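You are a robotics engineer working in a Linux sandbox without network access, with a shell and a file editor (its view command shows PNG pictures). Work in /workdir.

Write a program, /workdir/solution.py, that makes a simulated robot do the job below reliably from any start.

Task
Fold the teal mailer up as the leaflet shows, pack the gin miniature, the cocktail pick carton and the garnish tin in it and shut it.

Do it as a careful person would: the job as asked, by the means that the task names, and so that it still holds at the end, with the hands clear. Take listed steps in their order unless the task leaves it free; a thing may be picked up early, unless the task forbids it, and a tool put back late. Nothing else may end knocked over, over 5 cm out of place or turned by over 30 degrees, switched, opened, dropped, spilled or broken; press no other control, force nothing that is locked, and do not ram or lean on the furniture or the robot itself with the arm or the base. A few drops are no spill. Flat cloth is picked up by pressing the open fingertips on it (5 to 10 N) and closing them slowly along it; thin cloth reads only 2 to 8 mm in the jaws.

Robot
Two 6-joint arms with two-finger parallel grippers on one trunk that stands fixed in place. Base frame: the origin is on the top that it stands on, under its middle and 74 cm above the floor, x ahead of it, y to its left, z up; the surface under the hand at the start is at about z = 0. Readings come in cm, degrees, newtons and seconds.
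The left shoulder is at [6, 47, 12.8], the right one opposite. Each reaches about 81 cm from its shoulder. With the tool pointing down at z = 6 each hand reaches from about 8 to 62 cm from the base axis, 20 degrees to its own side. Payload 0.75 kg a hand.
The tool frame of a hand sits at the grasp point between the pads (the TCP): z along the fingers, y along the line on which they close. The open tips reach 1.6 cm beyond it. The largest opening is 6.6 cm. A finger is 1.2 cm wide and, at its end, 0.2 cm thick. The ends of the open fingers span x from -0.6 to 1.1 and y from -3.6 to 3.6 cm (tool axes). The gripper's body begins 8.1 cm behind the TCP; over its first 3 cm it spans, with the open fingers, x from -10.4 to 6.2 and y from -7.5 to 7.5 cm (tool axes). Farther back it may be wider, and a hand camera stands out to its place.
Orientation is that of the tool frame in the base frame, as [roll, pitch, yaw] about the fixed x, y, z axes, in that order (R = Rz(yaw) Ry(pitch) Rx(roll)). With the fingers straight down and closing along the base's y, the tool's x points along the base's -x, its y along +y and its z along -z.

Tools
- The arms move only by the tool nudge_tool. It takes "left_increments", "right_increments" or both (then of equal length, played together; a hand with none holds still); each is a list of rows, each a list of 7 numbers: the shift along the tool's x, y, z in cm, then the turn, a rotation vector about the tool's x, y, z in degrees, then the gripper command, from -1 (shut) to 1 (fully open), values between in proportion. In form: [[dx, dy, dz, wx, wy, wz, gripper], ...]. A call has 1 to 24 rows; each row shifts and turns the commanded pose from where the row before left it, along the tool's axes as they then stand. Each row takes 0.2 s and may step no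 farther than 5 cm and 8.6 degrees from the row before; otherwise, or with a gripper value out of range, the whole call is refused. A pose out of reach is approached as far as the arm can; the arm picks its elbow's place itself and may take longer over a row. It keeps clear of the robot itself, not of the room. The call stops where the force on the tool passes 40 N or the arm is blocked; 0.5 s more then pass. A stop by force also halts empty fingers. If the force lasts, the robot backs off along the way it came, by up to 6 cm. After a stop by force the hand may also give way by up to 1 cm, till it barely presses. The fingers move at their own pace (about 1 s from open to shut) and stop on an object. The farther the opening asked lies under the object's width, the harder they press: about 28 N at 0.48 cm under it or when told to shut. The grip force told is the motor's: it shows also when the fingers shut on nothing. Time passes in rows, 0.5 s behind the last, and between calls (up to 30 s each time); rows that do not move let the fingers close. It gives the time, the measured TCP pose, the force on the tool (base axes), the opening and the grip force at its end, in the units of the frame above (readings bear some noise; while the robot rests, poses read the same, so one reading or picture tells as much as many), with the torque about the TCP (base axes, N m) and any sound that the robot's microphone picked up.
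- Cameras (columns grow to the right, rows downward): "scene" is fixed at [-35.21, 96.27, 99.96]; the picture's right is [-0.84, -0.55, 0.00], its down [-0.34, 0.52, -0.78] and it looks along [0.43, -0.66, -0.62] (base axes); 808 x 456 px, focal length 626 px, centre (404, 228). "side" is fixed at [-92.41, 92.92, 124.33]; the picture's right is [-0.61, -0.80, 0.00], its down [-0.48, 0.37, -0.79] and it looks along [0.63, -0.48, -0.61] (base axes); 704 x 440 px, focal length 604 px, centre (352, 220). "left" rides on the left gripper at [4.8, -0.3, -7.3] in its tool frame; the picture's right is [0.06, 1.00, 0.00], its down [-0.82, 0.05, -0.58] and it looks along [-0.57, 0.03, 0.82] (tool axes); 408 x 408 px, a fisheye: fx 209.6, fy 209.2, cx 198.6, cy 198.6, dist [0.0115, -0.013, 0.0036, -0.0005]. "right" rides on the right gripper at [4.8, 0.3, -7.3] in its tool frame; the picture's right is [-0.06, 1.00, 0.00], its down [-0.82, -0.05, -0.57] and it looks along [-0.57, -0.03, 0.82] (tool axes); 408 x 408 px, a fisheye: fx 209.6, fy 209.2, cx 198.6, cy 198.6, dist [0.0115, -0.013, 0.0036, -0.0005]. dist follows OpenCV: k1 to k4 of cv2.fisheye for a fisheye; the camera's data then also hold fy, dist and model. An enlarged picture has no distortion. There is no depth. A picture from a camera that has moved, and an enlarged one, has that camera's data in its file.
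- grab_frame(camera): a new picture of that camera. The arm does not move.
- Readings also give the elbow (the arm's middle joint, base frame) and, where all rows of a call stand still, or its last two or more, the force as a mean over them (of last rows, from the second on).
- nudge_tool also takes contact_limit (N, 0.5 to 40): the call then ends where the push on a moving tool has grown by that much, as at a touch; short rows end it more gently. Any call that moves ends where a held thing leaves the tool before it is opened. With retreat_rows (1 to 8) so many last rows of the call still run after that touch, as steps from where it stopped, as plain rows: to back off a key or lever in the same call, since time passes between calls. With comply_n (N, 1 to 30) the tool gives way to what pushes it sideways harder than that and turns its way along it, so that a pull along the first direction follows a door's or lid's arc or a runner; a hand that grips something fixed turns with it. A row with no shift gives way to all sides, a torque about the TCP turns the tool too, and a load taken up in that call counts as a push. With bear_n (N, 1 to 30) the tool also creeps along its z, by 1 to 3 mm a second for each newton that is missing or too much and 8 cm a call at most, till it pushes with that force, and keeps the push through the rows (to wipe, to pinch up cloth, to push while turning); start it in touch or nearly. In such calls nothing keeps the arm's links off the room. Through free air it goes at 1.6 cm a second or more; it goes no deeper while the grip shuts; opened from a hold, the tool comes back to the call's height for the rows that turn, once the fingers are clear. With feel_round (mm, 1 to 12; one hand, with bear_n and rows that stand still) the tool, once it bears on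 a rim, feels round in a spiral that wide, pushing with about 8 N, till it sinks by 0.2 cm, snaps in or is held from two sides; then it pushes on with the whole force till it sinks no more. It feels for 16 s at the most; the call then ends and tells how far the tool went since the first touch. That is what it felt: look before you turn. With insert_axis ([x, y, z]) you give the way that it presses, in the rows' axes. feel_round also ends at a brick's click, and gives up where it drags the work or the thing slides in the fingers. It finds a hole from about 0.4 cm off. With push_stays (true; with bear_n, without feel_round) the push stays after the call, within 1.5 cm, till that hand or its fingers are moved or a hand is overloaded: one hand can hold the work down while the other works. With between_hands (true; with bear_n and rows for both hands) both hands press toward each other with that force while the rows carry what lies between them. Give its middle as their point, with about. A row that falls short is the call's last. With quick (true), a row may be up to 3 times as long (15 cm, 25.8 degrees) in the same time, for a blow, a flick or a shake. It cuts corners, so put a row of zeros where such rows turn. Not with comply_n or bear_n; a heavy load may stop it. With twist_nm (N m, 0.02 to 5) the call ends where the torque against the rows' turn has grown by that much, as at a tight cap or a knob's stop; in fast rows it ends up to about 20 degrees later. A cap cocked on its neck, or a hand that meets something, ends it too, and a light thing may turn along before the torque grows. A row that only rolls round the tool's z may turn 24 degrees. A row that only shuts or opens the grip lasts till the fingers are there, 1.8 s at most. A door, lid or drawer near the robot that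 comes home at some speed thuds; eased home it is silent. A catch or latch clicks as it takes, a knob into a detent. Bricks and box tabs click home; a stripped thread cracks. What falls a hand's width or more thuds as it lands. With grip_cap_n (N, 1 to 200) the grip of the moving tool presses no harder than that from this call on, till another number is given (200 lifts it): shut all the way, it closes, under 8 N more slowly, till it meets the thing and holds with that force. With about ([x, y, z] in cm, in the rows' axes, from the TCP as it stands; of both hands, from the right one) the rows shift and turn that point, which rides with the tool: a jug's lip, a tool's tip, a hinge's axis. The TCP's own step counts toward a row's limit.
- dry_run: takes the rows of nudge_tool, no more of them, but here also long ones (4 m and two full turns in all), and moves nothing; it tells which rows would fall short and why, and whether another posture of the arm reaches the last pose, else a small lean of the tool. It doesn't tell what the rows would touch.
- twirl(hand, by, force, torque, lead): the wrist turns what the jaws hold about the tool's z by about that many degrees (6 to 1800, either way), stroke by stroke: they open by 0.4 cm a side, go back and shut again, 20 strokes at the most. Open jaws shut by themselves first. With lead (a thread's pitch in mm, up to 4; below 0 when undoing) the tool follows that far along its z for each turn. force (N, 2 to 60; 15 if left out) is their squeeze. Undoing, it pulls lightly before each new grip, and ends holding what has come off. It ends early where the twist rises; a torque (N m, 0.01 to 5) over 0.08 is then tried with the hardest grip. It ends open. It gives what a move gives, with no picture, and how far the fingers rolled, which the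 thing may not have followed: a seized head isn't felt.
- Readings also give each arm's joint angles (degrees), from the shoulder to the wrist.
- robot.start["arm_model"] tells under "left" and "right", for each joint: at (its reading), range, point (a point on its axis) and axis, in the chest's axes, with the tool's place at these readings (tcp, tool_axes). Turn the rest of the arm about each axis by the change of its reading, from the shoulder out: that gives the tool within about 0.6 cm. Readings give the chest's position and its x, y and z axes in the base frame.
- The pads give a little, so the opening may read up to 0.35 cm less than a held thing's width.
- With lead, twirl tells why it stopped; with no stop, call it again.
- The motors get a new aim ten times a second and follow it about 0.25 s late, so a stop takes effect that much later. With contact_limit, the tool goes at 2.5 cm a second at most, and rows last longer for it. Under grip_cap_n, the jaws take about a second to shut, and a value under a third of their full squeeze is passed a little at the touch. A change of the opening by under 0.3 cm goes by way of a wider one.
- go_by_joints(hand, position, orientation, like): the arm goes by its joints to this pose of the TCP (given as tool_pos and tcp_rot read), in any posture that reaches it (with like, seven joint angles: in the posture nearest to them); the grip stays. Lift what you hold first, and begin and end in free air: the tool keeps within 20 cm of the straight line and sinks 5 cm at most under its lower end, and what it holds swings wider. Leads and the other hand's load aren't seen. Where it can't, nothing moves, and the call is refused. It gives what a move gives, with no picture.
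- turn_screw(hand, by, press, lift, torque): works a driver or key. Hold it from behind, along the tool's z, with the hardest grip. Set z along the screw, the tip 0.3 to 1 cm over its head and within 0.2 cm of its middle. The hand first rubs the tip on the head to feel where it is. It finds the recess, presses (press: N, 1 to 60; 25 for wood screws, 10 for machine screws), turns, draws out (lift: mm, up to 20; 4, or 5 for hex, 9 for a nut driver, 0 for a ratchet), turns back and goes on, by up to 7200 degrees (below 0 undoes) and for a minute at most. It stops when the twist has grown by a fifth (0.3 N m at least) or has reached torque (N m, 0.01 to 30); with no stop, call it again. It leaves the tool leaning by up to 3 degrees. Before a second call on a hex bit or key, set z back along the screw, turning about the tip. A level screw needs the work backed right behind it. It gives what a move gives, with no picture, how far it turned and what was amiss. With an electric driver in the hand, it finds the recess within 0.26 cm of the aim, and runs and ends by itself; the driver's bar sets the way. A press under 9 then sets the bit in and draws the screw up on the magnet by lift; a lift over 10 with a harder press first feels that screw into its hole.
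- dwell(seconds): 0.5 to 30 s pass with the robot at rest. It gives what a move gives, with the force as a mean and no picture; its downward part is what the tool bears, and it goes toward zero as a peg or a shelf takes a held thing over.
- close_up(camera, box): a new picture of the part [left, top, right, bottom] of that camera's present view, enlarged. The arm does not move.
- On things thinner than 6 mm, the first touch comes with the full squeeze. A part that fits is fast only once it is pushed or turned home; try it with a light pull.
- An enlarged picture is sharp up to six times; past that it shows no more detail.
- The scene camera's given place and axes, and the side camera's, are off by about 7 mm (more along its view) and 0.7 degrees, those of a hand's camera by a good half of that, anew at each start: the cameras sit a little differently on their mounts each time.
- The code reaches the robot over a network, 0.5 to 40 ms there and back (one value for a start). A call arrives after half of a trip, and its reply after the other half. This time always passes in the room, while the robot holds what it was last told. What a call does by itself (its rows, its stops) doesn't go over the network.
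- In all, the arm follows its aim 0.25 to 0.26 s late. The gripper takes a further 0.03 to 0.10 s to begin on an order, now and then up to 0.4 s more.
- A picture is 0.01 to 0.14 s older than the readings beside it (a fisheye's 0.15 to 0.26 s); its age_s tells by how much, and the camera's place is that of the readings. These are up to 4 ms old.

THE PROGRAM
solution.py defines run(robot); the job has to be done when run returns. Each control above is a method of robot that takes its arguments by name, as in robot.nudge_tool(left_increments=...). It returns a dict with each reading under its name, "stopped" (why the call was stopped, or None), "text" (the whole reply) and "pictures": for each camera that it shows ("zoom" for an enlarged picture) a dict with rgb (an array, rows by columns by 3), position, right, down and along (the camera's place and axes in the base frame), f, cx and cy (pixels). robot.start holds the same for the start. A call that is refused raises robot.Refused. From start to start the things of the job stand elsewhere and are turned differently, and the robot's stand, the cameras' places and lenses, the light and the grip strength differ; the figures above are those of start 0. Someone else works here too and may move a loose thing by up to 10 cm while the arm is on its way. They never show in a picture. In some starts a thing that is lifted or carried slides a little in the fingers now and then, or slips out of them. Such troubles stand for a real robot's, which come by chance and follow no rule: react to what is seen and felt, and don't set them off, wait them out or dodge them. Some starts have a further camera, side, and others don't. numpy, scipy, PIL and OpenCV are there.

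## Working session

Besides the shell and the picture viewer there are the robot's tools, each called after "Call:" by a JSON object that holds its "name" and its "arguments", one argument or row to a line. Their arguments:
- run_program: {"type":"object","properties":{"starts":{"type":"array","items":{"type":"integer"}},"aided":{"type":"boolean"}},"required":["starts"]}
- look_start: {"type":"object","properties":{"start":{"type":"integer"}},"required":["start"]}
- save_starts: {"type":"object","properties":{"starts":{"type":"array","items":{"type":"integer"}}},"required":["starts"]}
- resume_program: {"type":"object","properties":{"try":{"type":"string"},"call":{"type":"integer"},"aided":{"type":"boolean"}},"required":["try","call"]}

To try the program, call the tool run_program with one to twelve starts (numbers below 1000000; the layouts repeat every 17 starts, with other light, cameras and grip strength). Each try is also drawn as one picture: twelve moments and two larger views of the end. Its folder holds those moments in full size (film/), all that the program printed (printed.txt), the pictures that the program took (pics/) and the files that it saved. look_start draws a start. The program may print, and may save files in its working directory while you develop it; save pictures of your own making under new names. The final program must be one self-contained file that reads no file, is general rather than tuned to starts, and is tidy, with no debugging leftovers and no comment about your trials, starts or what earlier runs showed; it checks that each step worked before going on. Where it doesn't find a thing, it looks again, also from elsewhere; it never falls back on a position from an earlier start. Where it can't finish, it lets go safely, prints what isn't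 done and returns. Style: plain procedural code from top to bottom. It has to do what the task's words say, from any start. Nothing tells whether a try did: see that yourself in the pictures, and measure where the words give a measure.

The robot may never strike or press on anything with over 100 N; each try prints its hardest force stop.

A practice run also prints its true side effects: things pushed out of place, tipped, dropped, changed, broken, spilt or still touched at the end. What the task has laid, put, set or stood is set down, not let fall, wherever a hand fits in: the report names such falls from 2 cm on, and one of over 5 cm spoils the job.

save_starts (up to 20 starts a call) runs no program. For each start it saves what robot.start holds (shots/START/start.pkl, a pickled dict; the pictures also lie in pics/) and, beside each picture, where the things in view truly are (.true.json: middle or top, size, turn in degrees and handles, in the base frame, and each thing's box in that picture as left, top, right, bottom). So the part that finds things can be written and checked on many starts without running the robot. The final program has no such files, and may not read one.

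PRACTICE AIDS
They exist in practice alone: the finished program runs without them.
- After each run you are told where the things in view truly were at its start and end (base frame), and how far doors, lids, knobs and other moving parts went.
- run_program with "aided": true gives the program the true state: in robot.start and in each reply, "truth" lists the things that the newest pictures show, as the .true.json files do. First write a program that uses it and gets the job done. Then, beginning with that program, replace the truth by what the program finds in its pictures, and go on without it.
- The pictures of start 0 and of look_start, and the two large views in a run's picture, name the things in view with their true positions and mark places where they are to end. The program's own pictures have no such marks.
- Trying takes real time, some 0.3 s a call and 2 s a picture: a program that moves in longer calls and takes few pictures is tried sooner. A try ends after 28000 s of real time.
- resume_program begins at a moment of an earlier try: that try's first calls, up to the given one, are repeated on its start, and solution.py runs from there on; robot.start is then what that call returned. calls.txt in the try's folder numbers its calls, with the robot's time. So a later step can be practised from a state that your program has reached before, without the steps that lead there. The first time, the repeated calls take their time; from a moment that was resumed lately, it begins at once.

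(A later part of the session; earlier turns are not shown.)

View /workdir/pics/leaf.png

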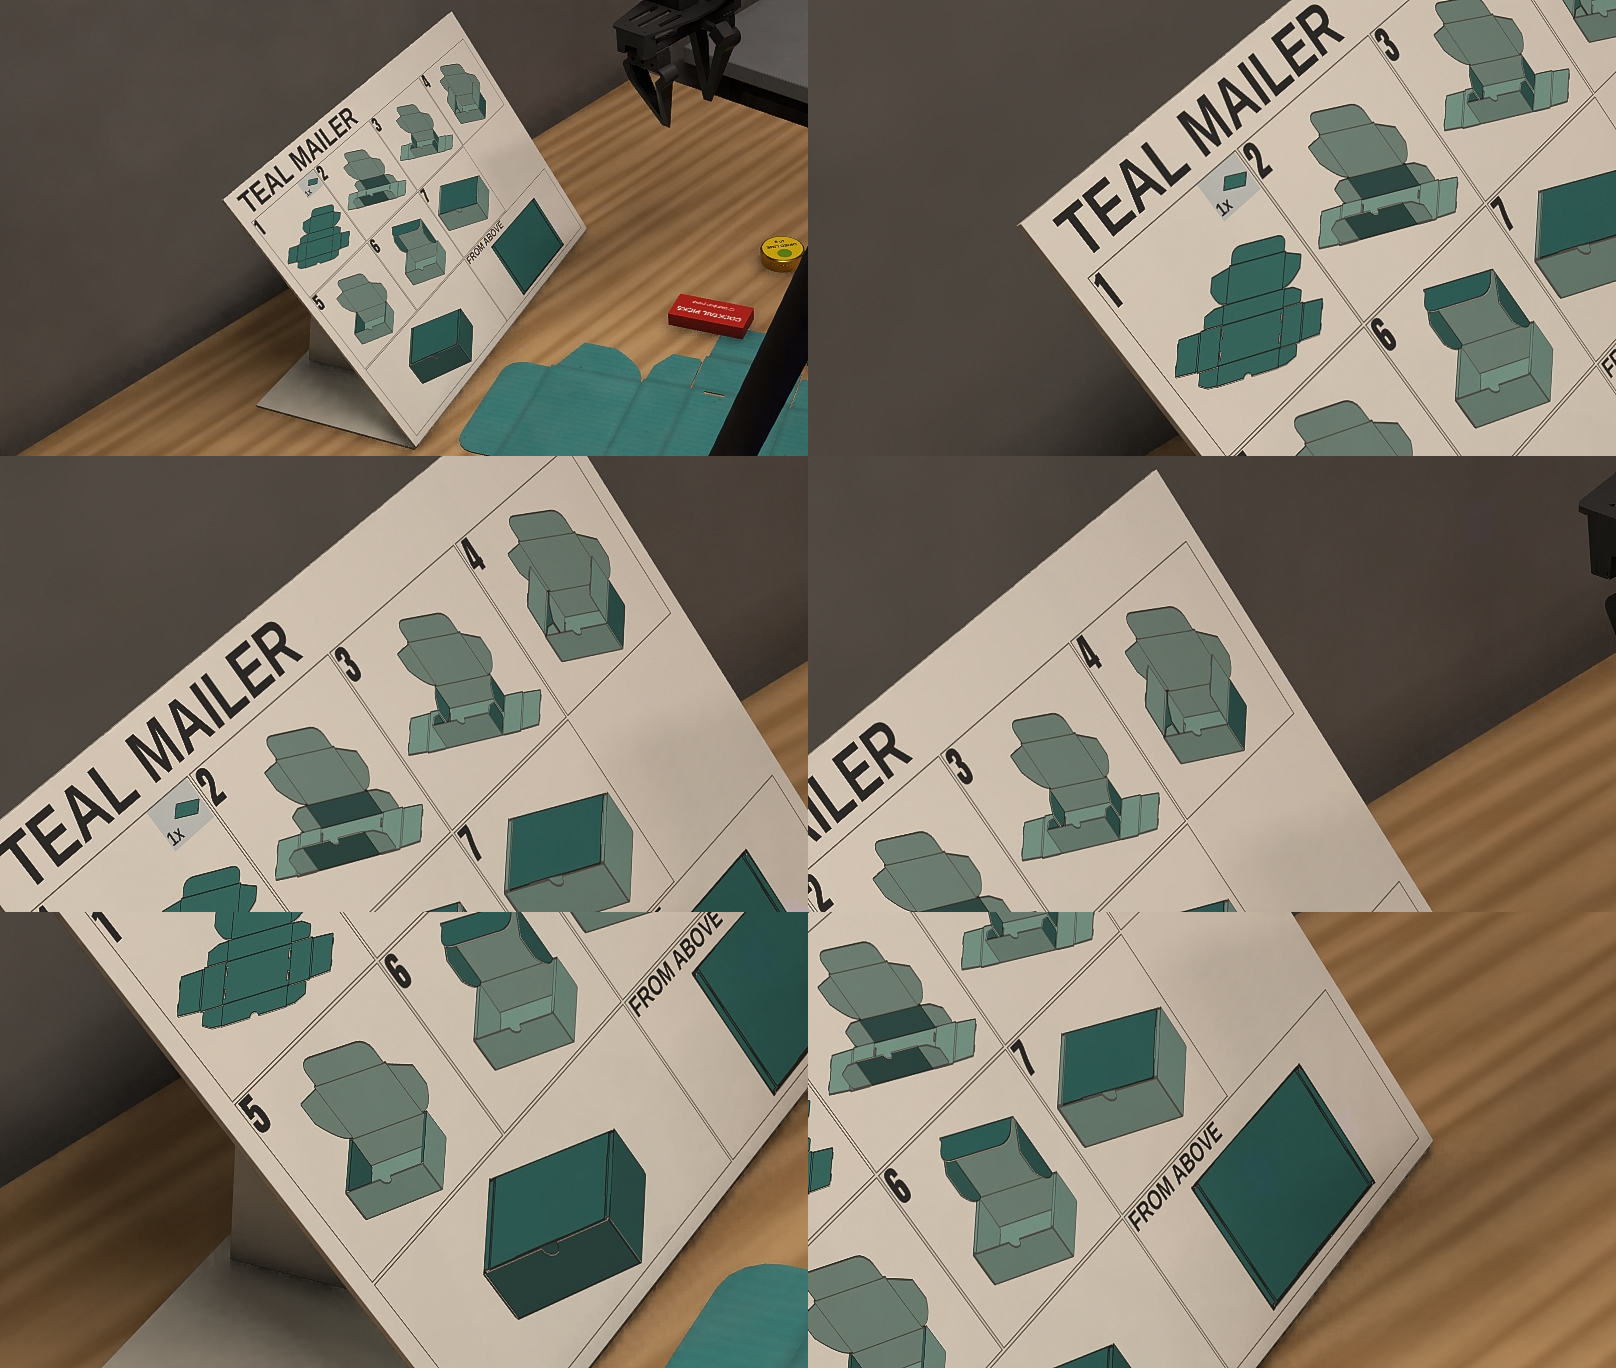

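View /workdir/pics/blank.png

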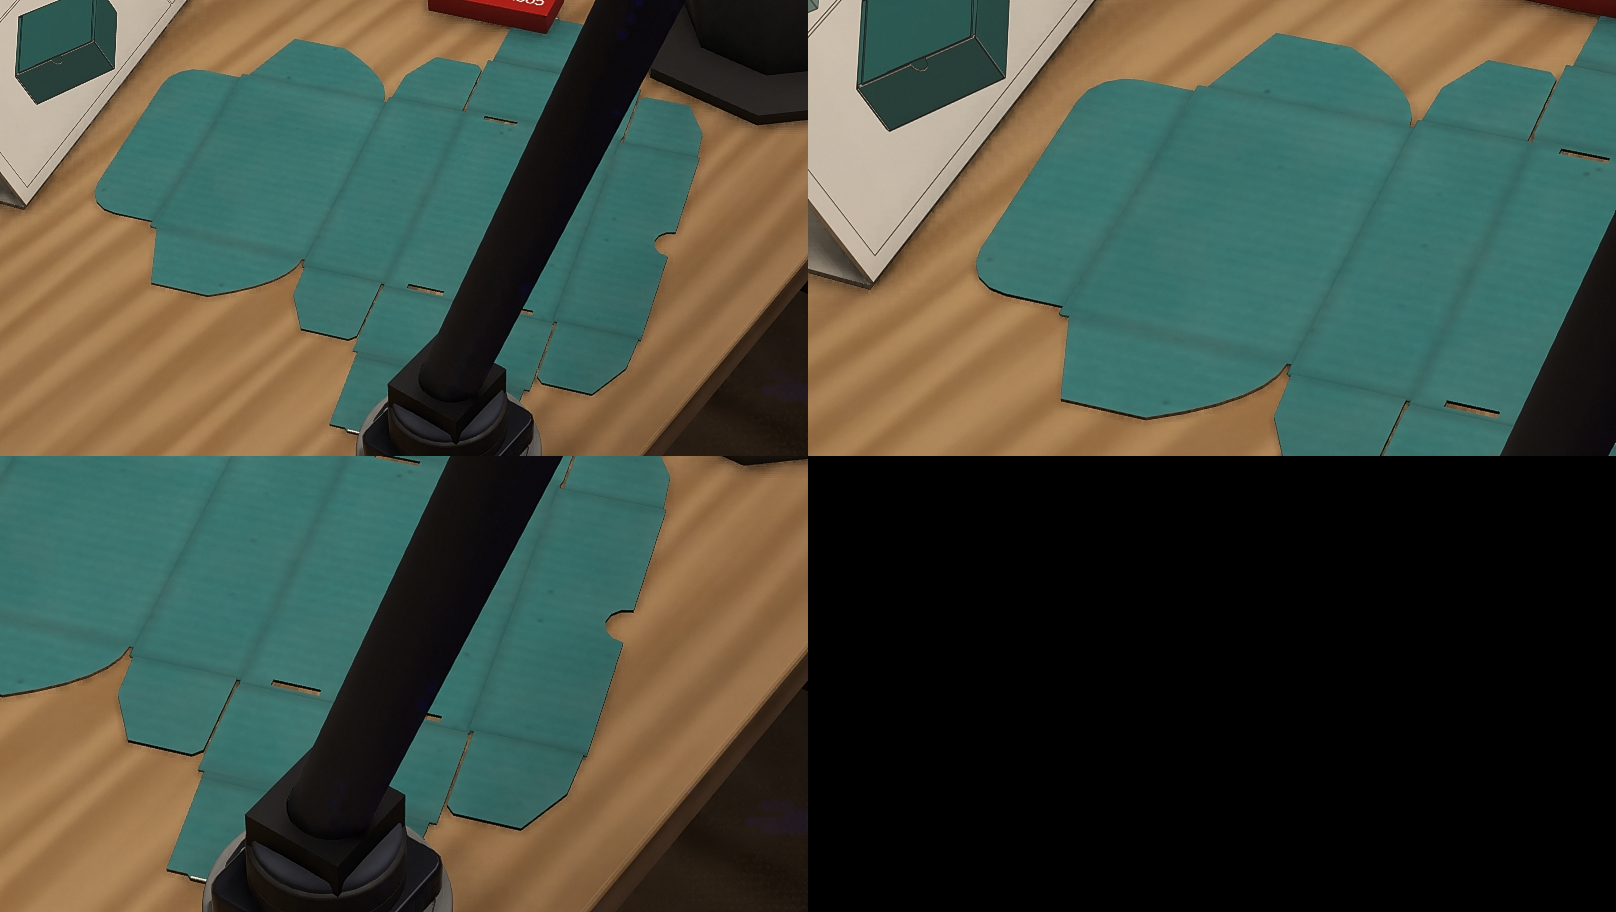

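```bash
cd /workdir; python3 - <<'E'
import json,glob,numpy as np,collections
acc=collections.defaultdict(list)
for i in range(17):
    T={}
    for f in glob.glob(f'shots/{i}/pics/*.true.json'):
        th=json.load(open(f))['things']
        for t in th: T[t['name']]=t
    m=T['teal mailer']; c=np.array(m['centre'][:2])
    ax=[np.array(t['axis'][:2]) for n,t in T.items() if n in('teal mailer lid','teal mailer back wall')]
    a=np.radians(m['yaw']); U=np.array([np.cos(a),np.sin(a)]); V=np.array([-U[1],U[0]])
    for n,t in T.items():
        if 'pivot' in t:
            for k in('pivot','centre'):
                p=np.array(t[k][:2])-c; acc[n,k].append([p@U,p@V])
            for h in t.get('handles',[]):
                p=np.array(h[:2])-c; acc[n,'h'].append([p@U,p@V])
for k in sorted(acc): print(k,len(acc[k]),np.round(np.mean(acc[k],0),2),np.round(np.std(acc[k],0),2))
E
mkdir -p dev; cat > dev/lib.py <<'E'
import numpy as np, time
from scipy.spatial.transform import Rotation as Rot
def rpy(a): return Rot.from_euler('xyz',a,degrees=True).as_matrix()
def rv(v): return Rot.from_rotvec(v,degrees=True).as_matrix()
def vec(R): return Rot.from_matrix(R).as_rotvec(degrees=True)
DOWN=rpy([180,0,180])
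def meas(r,h): return np.array(r[h+'_tool_pos'],float), rpy(r[h+'_tcp_rot'])
E
cat > solution.py <<'E'
import numpy as np, time
from scipy.spatial.transform import Rotation as Rot
def rpy(a): return Rot.from_euler('xyz',a,degrees=True).as_matrix()
def rv(v): return Rot.from_rotvec(v,degrees=True).as_matrix()
def vec(R): return Rot.from_matrix(R).as_rotvec(degrees=True)
DOWN=rpy([180,0,180])
def meas(r,h): return np.array(r[h+'_tool_pos'],float), rpy(r[h+'_tcp_rot'])
def run(robot):
    r=robot.start
    cmd={h:meas(r,h) for h in('left','right')}
    def show(tag,r,h):
        p,R=meas(r,h); print(tag,r['clock'],'err',np.round(p-cmd[h][0],2),np.round(vec(R@cmd[h][1].T),1),'F',r[h+'_ft_force'],r[h+'_finger_gap'],r['stopped'],list(r['pictures']))
    def go(h,p,R,g,step=3,**k):
        p0,R0=cmd[h]; p=np.array(p,float); w=vec(R0.T@R)
        n=int(max(1,np.ceil(np.linalg.norm(p-p0)/step),np.ceil(np.linalg.norm(w)/8)))
        rows=[];Rc=R0
        for i in range(n):
            rows.append([*map(float,Rc.T@(p-p0)/n),*map(float,w/n),g]); Rc=Rc@rv(w/n)
        t=time.time()
        r=robot.nudge_tool(**{h+'_increments':rows},**k); cmd[h]=(p,R)
        show(f'go {h} {p} {time.time()-t:.1f}s',r,h); return r
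    for i in range(3):
        r=go('right',*cmd['right'],1)
    print(r['text']); print(list(r))
    def zoom(cam,P,half):
        c=robot.start['pictures'][cam]; d=np.array(P)-c['position']; z=d@c['along']
        x=c['cx']+c['f']*(d@c['right'])/z; y=c['cy']+c['f']*(d@c['down'])/z; s=c['f']*half/z
        return robot.close_up(camera=cam,box=[int(x-s),int(y-s),int(x+s),int(y+s)])
    go('left',[40,47,30],DOWN,1)
    for P in [(22,25,0),(12,15,0),(12,35,0),(28,15,0),(28,35,0),(3,24,0),(22,10,0),(22,40,0)]:
        zoom('scene',P,8)
    zoom('scene',(0,0,2),8)
    p=[30,-10,15]
    for yaw in (0,45,90,135):
        r=go('right',p,rv([0,0,yaw])@DOWN,1)
        zoom('scene',(30,-10,20),11)
    r=go('right',p,rv([0,0,135])@DOWN,-1)
    r=go('right',p,rv([0,0,135])@DOWN,-1)
    zoom('scene',(30,-10,20),11)
    r=go('right',p,DOWN,-1)
    for z in (8,4,3,2.5,2,1.5,1,0.5,0,-0.5,-1,0,1,2,3,4):
        r=go('right',[30,-10,z],DOWN,-1)
    for x in (30.3,30.6,30.9,31.2,30.9,30.6,30.3,30):
        r=go('right',[x,-10,4],DOWN,-1)
    for y in (-9.7,-9.4,-9.1,-8.8,-9.1,-9.4,-9.7,-10):
        r=go('right',[x,y,4],DOWN,-1)
E
```

```text
('teal mailer back wall', 'centre') 15 [0.01 8.04] [0.06 0.04]
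('teal mailer back wall', 'pivot') 15 [0.01 5.34] [0.04 0.03]
('teal mailer front wall', 'centre') 16 [-0.02 -8.01] [0.05 0.05]
('teal mailer front wall', 'pivot') 16 [-0.02 -5.37] [0.05 0.04]
('teal mailer left back ear', 'centre') 10 [-10.65   7.92] [0.06 0.06]
('teal mailer left back ear', 'h') 10 [-12.46   7.53] [0.04 0.08]
('teal mailer left back ear', 'pivot') 10 [-8.29  8.11] [0.04 0.06]
('teal mailer left front ear', 'centre') 13 [-10.68  -7.88] [0.05 0.07]
('teal mailer left front ear', 'h') 13 [-12.5   -7.48] [0.06 0.07]
('teal mailer left front ear', 'pivot') 13 [-8.35 -8.1 ] [0.04 0.06]
('teal mailer left inner wall', 'centre') 13 [-17.11   0.04] [0.04 0.1 ]
('teal mailer left inner wall', 'h') 13 [-18.99   0.05] [0.04 0.11]
('teal mailer left inner wall', 'pivot') 13 [-14.46   0.05] [0.03 0.08]
('teal mailer left lid wing', 'centre') 6 [-9.68 16.18] [0.09 0.06]
('teal mailer left lid wing', 'h') 6 [-11.48  17.3 ] [0.07 0.07]
('teal mailer left lid wing', 'pivot') 6 [-7.68 15.9 ] [0.08 0.06]
('teal mailer left outer wall', 'centre') 13 [-11.29   0.02] [0.03 0.06]
('teal mailer left outer wall', 'pivot') 13 [-8.59  0.  ] [0.03 0.07]
('teal mailer left wall top', 'centre') 12 [-14.23   0.04] [0.03 0.08]
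('teal mailer left wall top', 'pivot') 12 [-13.97   0.03] [0.03 0.09]
('teal mailer lid', 'centre') 6 [1.000e-02 1.599e+01] [0.08 0.05]
('teal mailer lid', 'pivot') 6 [ 0.04 10.74] [0.04 0.05]
('teal mailer right back ear', 'centre') 10 [10.68  7.87] [0.04 0.04]
('teal mailer right back ear', 'h') 10 [12.47  7.5 ] [0.05 0.07]
('teal mailer right back ear', 'pivot') 10 [8.35 8.1 ] [0.04 0.04]
('teal mailer right front ear', 'centre') 15 [10.66 -7.91] [0.05 0.05]
('teal mailer right front ear', 'h') 15 [12.49 -7.53] [0.05 0.06]
('teal mailer right front ear', 'pivot') 15 [ 8.33 -8.12] [0.04 0.04]
('teal mailer right inner wall', 'centre') 11 [17.1  -0.05] [0.03 0.08]
('teal mailer right inner wall', 'h') 11 [19.   -0.06] [0.03 0.08]
('teal mailer right inner wall', 'pivot') 11 [14.45 -0.06] [0.05 0.08]
('teal mailer right lid wing', 'centre') 4 [ 9.71 16.15] [0.05 0.02]
('teal mailer right lid wing', 'h') 4 [11.47 17.31] [0.03 0.01]
('teal mailer right lid wing', 'pivot') 4 [ 7.72 15.92] [0.05 0.03]
('teal mailer right outer wall', 'centre') 15 [11.3  -0.03] [0.03 0.06]
('teal mailer right outer wall', 'pivot') 15 [ 8.58 -0.01] [0.03 0.04]
('teal mailer right wall top', 'centre') 12 [14.23 -0.02] [0.04 0.07]
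('teal mailer right wall top', 'pivot') 12 [13.99 -0.  ] [0.04 0.06]
('teal mailer tuck flap', 'centre') 3 [-0.05 23.6 ] [0.04 0.02]
('teal mailer tuck flap', 'h') 3 [-0.05 25.18] [0.04 0.03]
('teal mailer tuck flap', 'pivot') 3 [-0.08 21.2 ] [0.02 0.01]
```

Call:
{"name": "run_program", "arguments": {
  "starts": [15],
  "aided": true
}}

```text
start 15: the program ran to its end; ended at 44 s after 57 calls; force stops 1, the hardest at 48 N; side effects: none; picture: runs/003_start15/film.png
truly, at the start (base frame, cm): teal mailer middle [22.6, 25.1, 0.1], turned 93.0 degrees; gin miniature middle [24.6, -23.8, 1.0], turned 168.0 degrees; teal mailer inside top [22.2, 25.1, 0.2], turned 93.0 degrees; cocktail pick carton middle [12.7, 60.5, 0.9], turned -68.0 degrees; garnish tin middle [25.6, 55.1, 0.9], turned 76.0 degrees; teal mailer right front ear middle [29.9, 36.2, 0.1], turned to -0.0 degrees (shut 90.0, open 0.0); teal mailer right outer wall middle [22.0, 36.4, 0.1], turned to -0.0 degrees (shut 90.0, open 0.0); teal mailer right wall top middle [21.8, 39.3, 0.1], turned to 0.0 degrees (shut 90.0, open 0.0); teal mailer front wall middle [30.6, 25.5, 0.1], turned to 0.0 degrees (shut 90.0, open 0.0); teal mailer right inner wall middle [21.7, 42.2, 0.1], turned to 0.0 degrees (shut 90.0, open 0.0); teal mailer right back ear middle [14.2, 35.3, 0.1], turned to 0.0 degrees (shut 90.0, open 0.0); teal mailer back wall middle [14.6, 24.6, 0.1], turned to -0.0 degrees (shut 90.0, open 0.0); teal mailer left front ear middle [31.1, 14.9, 0.1], turned to -0.0 degrees (shut 90.0, open 0.0); teal mailer left outer wall middle [23.3, 13.8, 0.1], turned to -0.0 degrees (shut 90.0, open 0.0); teal mailer right lid wing middle [6.0, 33.9, 0.1], turned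 to 0.0 degrees (shut 90.0, open 0.0); teal mailer left wall top middle [23.4, 10.9, 0.1], turned to 0.0 degrees (shut 90.0, open 0.0)
truly, at the end (base frame, cm): teal mailer middle [22.6, 25.1, 0.1], turned 93.0 degrees; gin miniature middle [24.6, -23.8, 1.0], turned 168.0 degrees; teal mailer inside top [22.2, 25.1, 0.2], turned 93.0 degrees; cocktail pick carton middle [12.7, 60.5, 0.9], turned -68.0 degrees; garnish tin middle [25.6, 55.1, 0.9], turned 76.0 degrees; teal mailer left inner wall middle [23.6, 8.0, 0.1], turned to 0.0 degrees (shut 90.0, open 0.0); teal mailer left wall top middle [23.4, 10.9, 0.1], turned to 0.0 degrees (shut 90.0, open 0.0); teal mailer left outer wall middle [23.3, 13.8, 0.1], turned to -0.0 degrees (shut 90.0, open 0.0); teal mailer left front ear middle [31.1, 14.9, 0.1], turned to -0.0 degrees (shut 90.0, open 0.0); teal mailer left back ear middle [15.4, 14.0, 0.1], turned to 0.0 degrees (shut 90.0, open 0.0); teal mailer right front ear middle [29.9, 36.2, 0.1], turned to -0.0 degrees (shut 90.0, open 0.0); teal mailer left lid wing middle [7.1, 14.4, 0.1], turned to 0.0 degrees (shut 90.0, open 0.0); teal mailer right inner wall middle [21.7, 42.2, 0.1], turned to 0.0 degrees (shut 90.0, open 0.0); teal mailer right wall top middle [21.8, 39.3, 0.1], turned to 0.0 degrees (shut 90.0, open 0.0); teal mailer front wall middle [30.6, 25.5, 0.1], turned to 0.0 degrees (shut 90.0, open 0.0); teal mailer right outer wall middle [22.0, 36.4, 0.1], turned to -0.0 degrees (shut 90.0, open 0.0)
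truly, parts that move: teal mailer right front ear turns from 90 (shut) to 0 (open) degrees: -0 at the start, -0 to -0 on the way, -0 at the end; teal mailer right outer wall turns from 90 (shut) to 0 (open) degrees: -0 at the start, -0 to -0 on the way, -0 at the end; teal mailer right wall top turns from 90 (shut) to 0 (open) degrees: 0 at the start, 0 to 0 on the way, 0 at the end; teal mailer front wall turns from 90 (shut) to 0 (open) degrees: 0 at the start, 0 to 0 on the way, 0 at the end; teal mailer right inner wall turns from 90 (shut) to 0 (open) degrees: 0 at the start, 0 to 0 on the way, 0 at the end; teal mailer right back ear turns from 90 (shut) to 0 (open) degrees: 0 at the start, 0 to 0 on the way, 0 at the end; teal mailer back wall turns from 90 (shut) to 0 (open) degrees: -0 at the start, -0 to -0 on the way, -0 at the end; teal mailer left front ear turns from 90 (shut) to 0 (open) degrees: -0 at the start, -0 to -0 on the way, -0 at the end
F [-0.8, -1.1, -0.7] 0.0 stopped in row 1 (right hand): the force on the tool passed its limit at 48 N (the readings are from after the stop); the commanded pose is now the measured one []
go right [ 30. -10.   0.] 0.9s 29.1 err [-0.04 -0.45  1.67] [-0.8 -0.4  0.5] F [-1.4, -3.3, -3.4] 0.0 None []
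go right [ 30. -10.   1.] 0.8s 29.9 err [-0.12 -0.61  1.34] [-1.2 -0.2  0.5] F [-0.8, -1.8, -5.2] 0.0 None []
go right [ 30. -10.   2.] 1.4s 30.6 err [-0.07 -0.51  1.3 ] [-1.2 -0.2  0.5] F [-1.0, -2.0, -4.5] 0.0 None []
go right [ 30. -10.   3.] 0.8s 31.4 err [-0.07 -0.5   1.25] [-1.2 -0.2  0.5] F [-0.5, -1.3, -4.4] 0.0 None []
go right [ 30. -10.   4.] 0.8s 32.1 err [-0.05 -0.45  1.35] [-1.2 -0.2  0.4] F [-1.2, -1.9, -5.5] 0.0 None []
go right [ 30.3 -10.    4. ] 0.8s 32.9 err [-0.09 -0.38  1.66] [-0.9 -0.4  0.4] F [-2.4, -2.7, -3.5] 0.0 None []
go right [ 30.6 -10.    4. ] 0.8s 33.6 err [-0.12 -0.37  1.83] [-0.7 -0.5  0.4] F [-2.8, -3.5, -3.0] 0.0 None []
go right [ 30.9 -10.    4. ] 0.8s 34.4 err [-0.21 -0.33  2.01] [-0.5 -0.6  0.4] F [-3.3, -3.1, -3.2] 0.0 None []
go right [ 31.2 -10.    4. ] 0.9s 35.1 err [-0.15 -0.17  2.4 ] [-0.1 -0.9  0.4] F [-5.0, -4.8, -3.2] 0.0 None []
go right [ 30.9 -10.    4. ] 1.5s 35.9 err [ 0.16 -0.15  2.42] [-0.1 -0.9  0.4] F [-0.6, -1.3, -0.6] 0.0 None []
go right [ 30.6 -10.    4. ] 0.9s 36.6 err [ 0.29 -0.08  2.39] [-0.1 -0.9  0.4] F [4.5, 6.9, 0.3] 0.0 None []
go right [ 30.3 -10.    4. ] 0.8s 37.4 err [ 0.22 -0.15  2.13] [-0.4 -0.6  0.4] F [5.8, 6.5, -0.1] 0.0 None []
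go right [ 30. -10.   4.] 0.9s 38.1 err [ 0.31 -0.12  1.98] [-0.5 -0.6  0.4] F [5.5, 7.5, 0.5] 0.0 None []
go right [30.  -9.7  4. ] 0.9s 38.9 err [ 0.18 -0.35  1.99] [-0.5 -0.6  0.4] F [1.0, 0.9, -1.5] 0.0 None []
go right [30.  -9.4  4. ] 1.0s 39.6 err [ 0.   -0.51  2.01] [-0.4 -0.6  0.5] F [-2.1, -4.8, -3.4] 0.0 None []
go right [30.  -9.1  4. ] 0.9s 40.4 err [ 0.04 -0.49  2.36] [-0.1 -0.9  0.5] F [-3.8, -5.8, -2.8] 0.0 None []
go right [30.  -8.8  4. ] 1.4s 41.1 err [ 0.04 -0.34  2.78] [ 0.4 -1.2  0.4] F [-4.8, -7.5, -1.8] 0.0 None []
go right [30.  -9.1  4. ] 0.8s 41.9 err [ 0.03 -0.01  2.81] [ 0.4 -1.2  0.4] F [-0.4, 0.1, 0.4] 0.0 None []
go right [30.  -9.4  4. ] 1.0s 42.8 err [-0.07  0.07  2.55] [ 0.1 -0.9  0.4] F [2.7, 5.9, 2.2] 0.0 None []
go right [30.  -9.7  4. ] 0.8s 43.5 err [-0.07  0.12  2.35] [-0.2 -0.8  0.4] F [4.5, 6.9, 0.4] 0.0 None []
go right [ 30. -10.   4.] 0.8s 44.3 err [-0.09  0.01  1.91] [-0.6 -0.5  0.4] F [4.5, 9.4, -0.2] 0.0 None []
```

```bash
cd /workdir; head -50 runs/003_start15/printed.txt | cut -c1-330; cat > dev/mont.py <<'E'
import sys,glob
from PIL import Image, ImageDraw
def mont(fs,out,cols=2,scale=1.0,crop=None):
    ims=[Image.open(f).convert('RGB') for f in fs]
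    if crop: ims=[im.crop(crop) for im in ims]
    ims=[im.resize((int(im.width*scale),int(im.height*scale)),Image.LANCZOS) for im in ims]
    w=max(i.width for i in ims);h=max(i.height for i in ims)
    W=Image.new('RGB',(w*cols,h*((len(ims)+cols-1)//cols)))
    for j,im in enumerate(ims):
        ImageDraw.Draw(im).text((3,3),fs[j].split('/')[-1][:-4],fill=(255,255,0))
        W.paste(im,((j%cols)*w,(j//cols)*h))
    W.save(out)
if __name__=='__main__':
    mont(sys.argv[3:],'/workdir/pics/m.png',int(sys.argv[1]),float(sys.argv[2]))
E
ls runs/003_start15/pics/*.png | xargs -n1 basename | tr '\n' ' '; python3 dev/mont.py 2 1 $(ls runs/003_start15/pics/*zoom.png | tail -6)
```

```text
go right [ 39.57 -46.96  20.41] 0.8s 0.8 err [ 0.01  0.   -0.01] [-0.  -0.1 -0. ] F [4.3, 1.0, 3.3] 6.61 None []
go right [ 39.57 -46.96  20.41] 0.7s 1.5 err [ 0.    0.   -0.02] [-0.  -0.1 -0. ] F [3.3, 0.3, 2.6] 6.61 None []
go right [ 39.57 -46.96  20.41] 0.7s 2.3 err [ 0.    0.   -0.03] [-0.  -0.1 -0. ] F [3.5, -0.3, 3.1] 6.61 None []
clock: 2.3
left_tool_pos: [30.11, 35.19, 32.62]
left_tcp_rot: [179.7, -0.3, -179.9]
left_ft_force: [-1.0, 1.0, -1.1]
left_mean force: [-1.15, 0.43, -1.48]
left_moment: [-0.09, -0.11, -0.06]
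left_finger_gap: 6.6
left_grasp_force: 0.0
left_joint angles: [26.2, -14.1, 0.0, 86.2, -0.1, 108.4, 26.2]
left_elbow: [4.46, 47.53, 43.11]
right_tool_pos: [39.57, -46.96, 20.38]
right_tcp_rot: [180.0, -0.6, 179.9]
right_ft_force: [3.5, -0.3, 3.1]
right_mean force: [3.23, 0.27, 2.58]
right_moment: [-0.01, 0.2, 0.01]
right_finger_gap: 6.61
right_grasp_force: 0.1
right_joint angles: [0.1, -3.8, 0.0, 99.2, 0.0, 85.3, 0.1]
right_elbow: [10.15, -47.19, 42.87]
right joints allow a turn about the tool's z of: [170.0, -170.0]
chest position: [0.02, 0.01, 12.81]
chest axes: [[1.0, 0.0, 0.0], [0.0, 1.0, 0.0], [0.0, 0.0, 1.0]]
['stopped', 'text', 'clock', 'left_tool_pos', 'left_tcp_rot', 'left_ft_force', 'left_mean force', 'left_moment', 'left_finger_gap', 'left_grasp_force', 'left_joint angles', 'left_elbow', 'right_tool_pos', 'right_tcp_rot', 'right_ft_force', 'right_mean force', 'right_moment', 'right_finger_gap', 'right_grasp_force', 'right_joint 
go left [40. 47. 30.] 1.6s 4.1 err [-0.31  0.03  0.04] [-0.1  0.4  0. ] F [-6.1, -0.1, -3.3] 6.6 None []
go right [ 30. -10.  15.] 3.3s 7.7 err [ 0.06 -0.41  0.04] [-0.6 -0.3 -0. ] F [-5.2, -8.4, -3.4] 6.61 None []
go right [ 30. -10.  15.] 2.1s 9.5 err [ 0.1  -0.1  -0.06] [-0.5 -0.5 -0.5] F [1.0, 1.5, 2.7] 6.61 None []
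go right [ 30. -10.  15.] 1.7s 11.3 err [ 0.02 -0.1  -0.08] [-0.7 -0.5 -0.8] F [-1.6, -3.8, -0.7] 6.61 None []
go right [ 30. -10.  15.] 1.6s 13.1 err [ 0.   -0.09 -0.11] [-0.7 -0.4 -0.3] F [-0.9, -2.2, 0.3] 6.61 None []
go right [ 30. -10.  15.] 1.6s 14.7 err [ 0.05 -0.07 -0.12] [-0.7 -0.6 -0. ] F [-3.1, -4.5, -0.9] 0.0 None []
go right [ 30. -10.  15.] 0.7s 15.4 err [ 0.05 -0.06 -0.12] [-0.7 -0.6 -0. ] F [-1.8, -4.7, -1.0] 0.0 None []
go right [ 30. -10.  15.] 4.1s 19.5 err [ 0.   -0.07 -0.25] [-0.7 -0.5  0.4] F [0.8, 1.4, 2.8] 0.0 None []
go right [ 30. -10.   8.] 1.8s 20.6 err [0.07 0.02 0.29] [-0.1 -0.9  0.2] F [-0.3, 1.9, 4.3] 0.0 None []
go right [ 30. -10.   4.] 1.1s 21.6 err [ 0.01 -0.16  0.28] [-0.1 -0.8  0.2] F [1.2, 2.5, 3.7] 0.0 None []
go right [ 30. -10.   3.] 0.8s 22.3 err [ 0.05 -0.18  0.28] [-0.1 -0.8  0.2] F [0.8, 2.8, 3.5] 0.0 None []
go right [ 30.  -10.    2.5] 0.8s 23.1 err [ 0.08 -0.15  0.24] [-0.1 -0.9  0.2] F [0.5, 2.7, 2.6] 0.0 None []
go right [ 30. -10.   2.] 0.8s 23.8 err [ 0.1  -0.1   0.16] [-0.2 -0.8  0.2] F [0.4, 1.3, 3.0] 0.0 None []
go right [ 30.  -10.    1.5] 0.8s 24.5 err [ 0.13 -0.08  0.25] [-0.1 -0.8  0.2] F [2.2, 3.1, 4.0] 0.0 None []
go right [ 30. -10.   1.] 1.2s 25.3 err [ 0.14 -0.06  0.59] [ 0.  -0.9  0.2] F [0.2, 1.4, 14.9] 0.0 None []
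go right [ 30.  -10.    0.5] 0.8s 26.0 err [ 0.14 -0.07  1.09] [ 0.1 -0.9  0.2] F [-1.4, -2.5, 21.2] 0.0 None []
go right [ 30. -10.   0.] 0.8s 26.8 err [ 0.14 -0.07  1.58] [ 0.1 -1.   0.3] F [-4.7, -6.1, 28.8] 0.0 None []
go right [ 30.  -10.   -0.5] 0.8s 27.5 err [ 0.14 -0.07  2.08] [ 0.3 -1.   0.4] F [-6.4, -10.3, 38.0] 0.0 None []
go right [ 30. -10.  -1.] 0.9s 28.4 err [ 0.15 -0.15  2.61] [ 0.1 -1.   0.5] F [-0.8, -1.1, -0.7] 0.0 stopped in row 1 (right hand): the force on the tool passed its limit at 48 N (the readings are from after the stop); the commanded pose is now the measured one []
go right [ 30. -10.   0.] 0.9s 29.1 err [-0.04 -0.45  1.67] [-0.8 -0.4  0.5] F [-1.4, -3.3, -3.4] 0.0 None []
go right [ 30. -10.   1.] 0.8s 29.9 err [-0.12 -0.61  1.34] [-1.2 -0.2  0.5] F [-0.8, -1.8, -5.2] 0.0 None []
go right [ 30. -10.   2.] 1.4s 30.6 err [-0.07 -0.51  1.3 ] [-1.2 -0.2  0.5] F [-1.0, -2.0, -4.5] 0.0 None []
go right [ 30. -10.   3.] 0.8s 31.4 err [-0.07 -0.5   1.25] [-1.2 -0.2  0.5] F [-0.5, -1.3, -4.4] 0.0 None []
go right [ 30. -10.   4.] 0.8s 32.1 err [-0.05 -0.45  1.35] [-1.2 -0.2  0.4] F [-1.2, -1.9, -5.5] 0.0 None []
000_left.png 000_right.png 000_scene.png 000_side.png 005_zoom.png 006_zoom.png 007_zoom.png 008_zoom.png 009_zoom.png 010_zoom.png 011_zoom.png 012_zoom.png 013_zoom.png 016_zoom.png 018_zoom.png 020_zoom.png 023_zoom.png 026_zoom.png 
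```

View /workdir/pics/m.png

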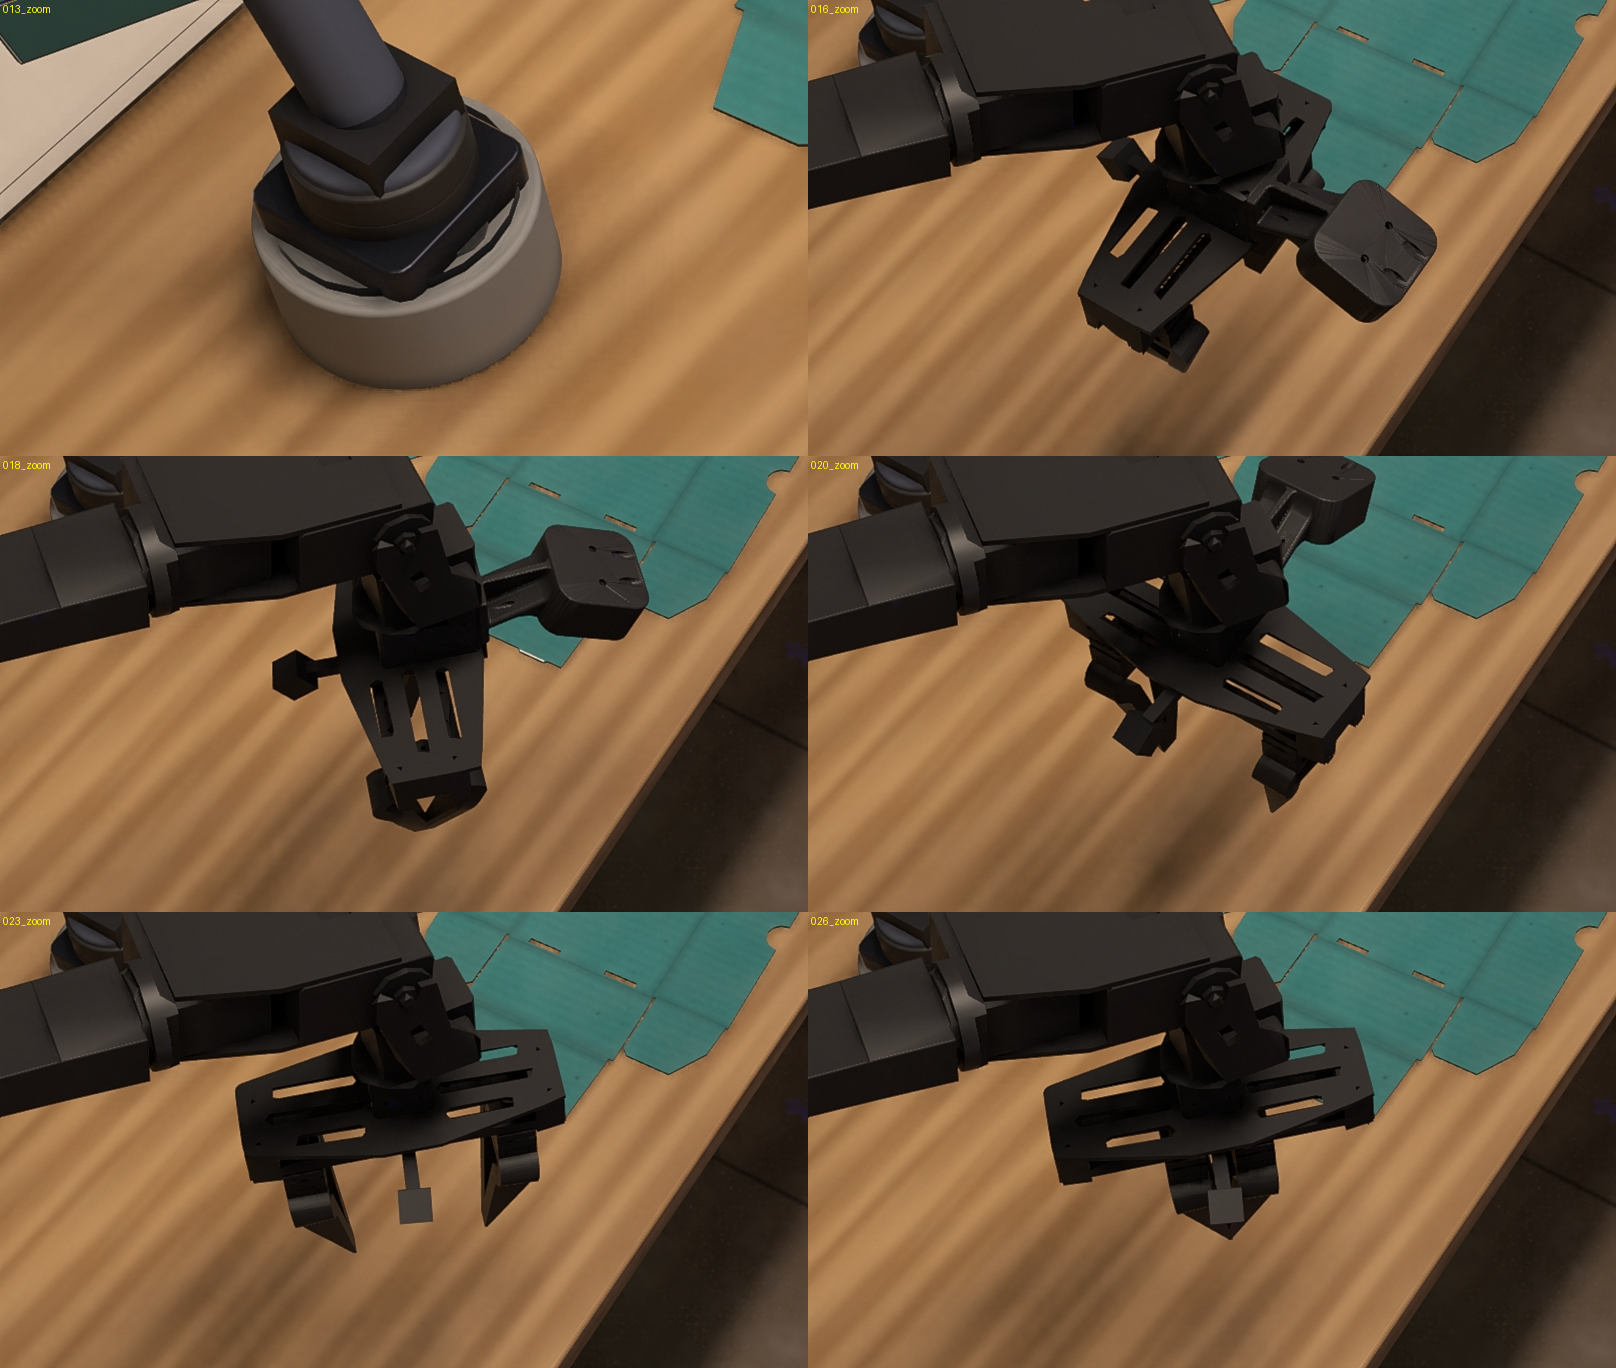

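```bash
cd /workdir; cat > dev/cam.py <<'E'
import numpy as np, json, cv2
from PIL import Image
def load(f):
    f=f[:-4] if f.endswith('.png') else f
    c=json.load(open(f+'.json'))
    for k in('position','right','down','along'): c[k]=np.array(c[k],float)
    c['rgb']=np.array(Image.open(f+'.png').convert('RGB')); return c
def project(c,P):
    d=np.asarray(P,float)-c['position']; x=d@c['right']; y=d@c['down']; z=d@c['along']
    if c.get('model')=='fisheye':
        r=np.hypot(x,y)+1e-9; t=np.arctan2(r,z); k=c['dist']
        s=t*(1+k[0]*t**2+k[1]*t**4+k[2]*t**6+k[3]*t**8)/r
        return np.stack([c['cx']+c['f']*x*s,c['cy']+c['fy']*y*s],-1)
    return np.stack([c['cx']+c['f']*x/z,c['cy']+c.get('fy',c['f'])*y/z],-1)
def warp(c,P):
    q=project(c,P).astype(np.float32)-0.5
    h,w=c['rgb'].shape[:2]
    ok=(q[...,0]>=0)&(q[...,0]<=w-1)&(q[...,1]>=0)&(q[...,1]<=h-1)
    return cv2.remap(c['rgb'],q[...,0],q[...,1],cv2.INTER_CUBIC),ok
E
python3 - <<'E'
import sys; sys.path.insert(0,'/workdir/dev')
from cam import *
import glob
S=36
u,v=np.meshgrid(np.arange(-21,21,1/S),np.arange(27.5,-12,-1/S))
a=np.radians(93);U=np.array([np.cos(a),np.sin(a),0]);V=np.array([-U[1],U[0],0])
P=np.array([22.6,25.1,0.15])+u[...,None]*U+v[...,None]*V
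out=np.zeros(u.shape+(3,),np.uint8)
im,ok=warp(load('/workdir/runs/003_start15/pics/000_scene'),P); out[ok]=im[ok]
for f in sorted(glob.glob('/workdir/runs/003_start15/pics/*zoom.png'))[:8]:
    im,ok=warp(load(f),P); out[ok]=im[ok]
np.save('/workdir/pics/rect15.npy',out)
Image.fromarray(out).save('/workdir/pics/m.png')
E
```

```text
(no output)
```

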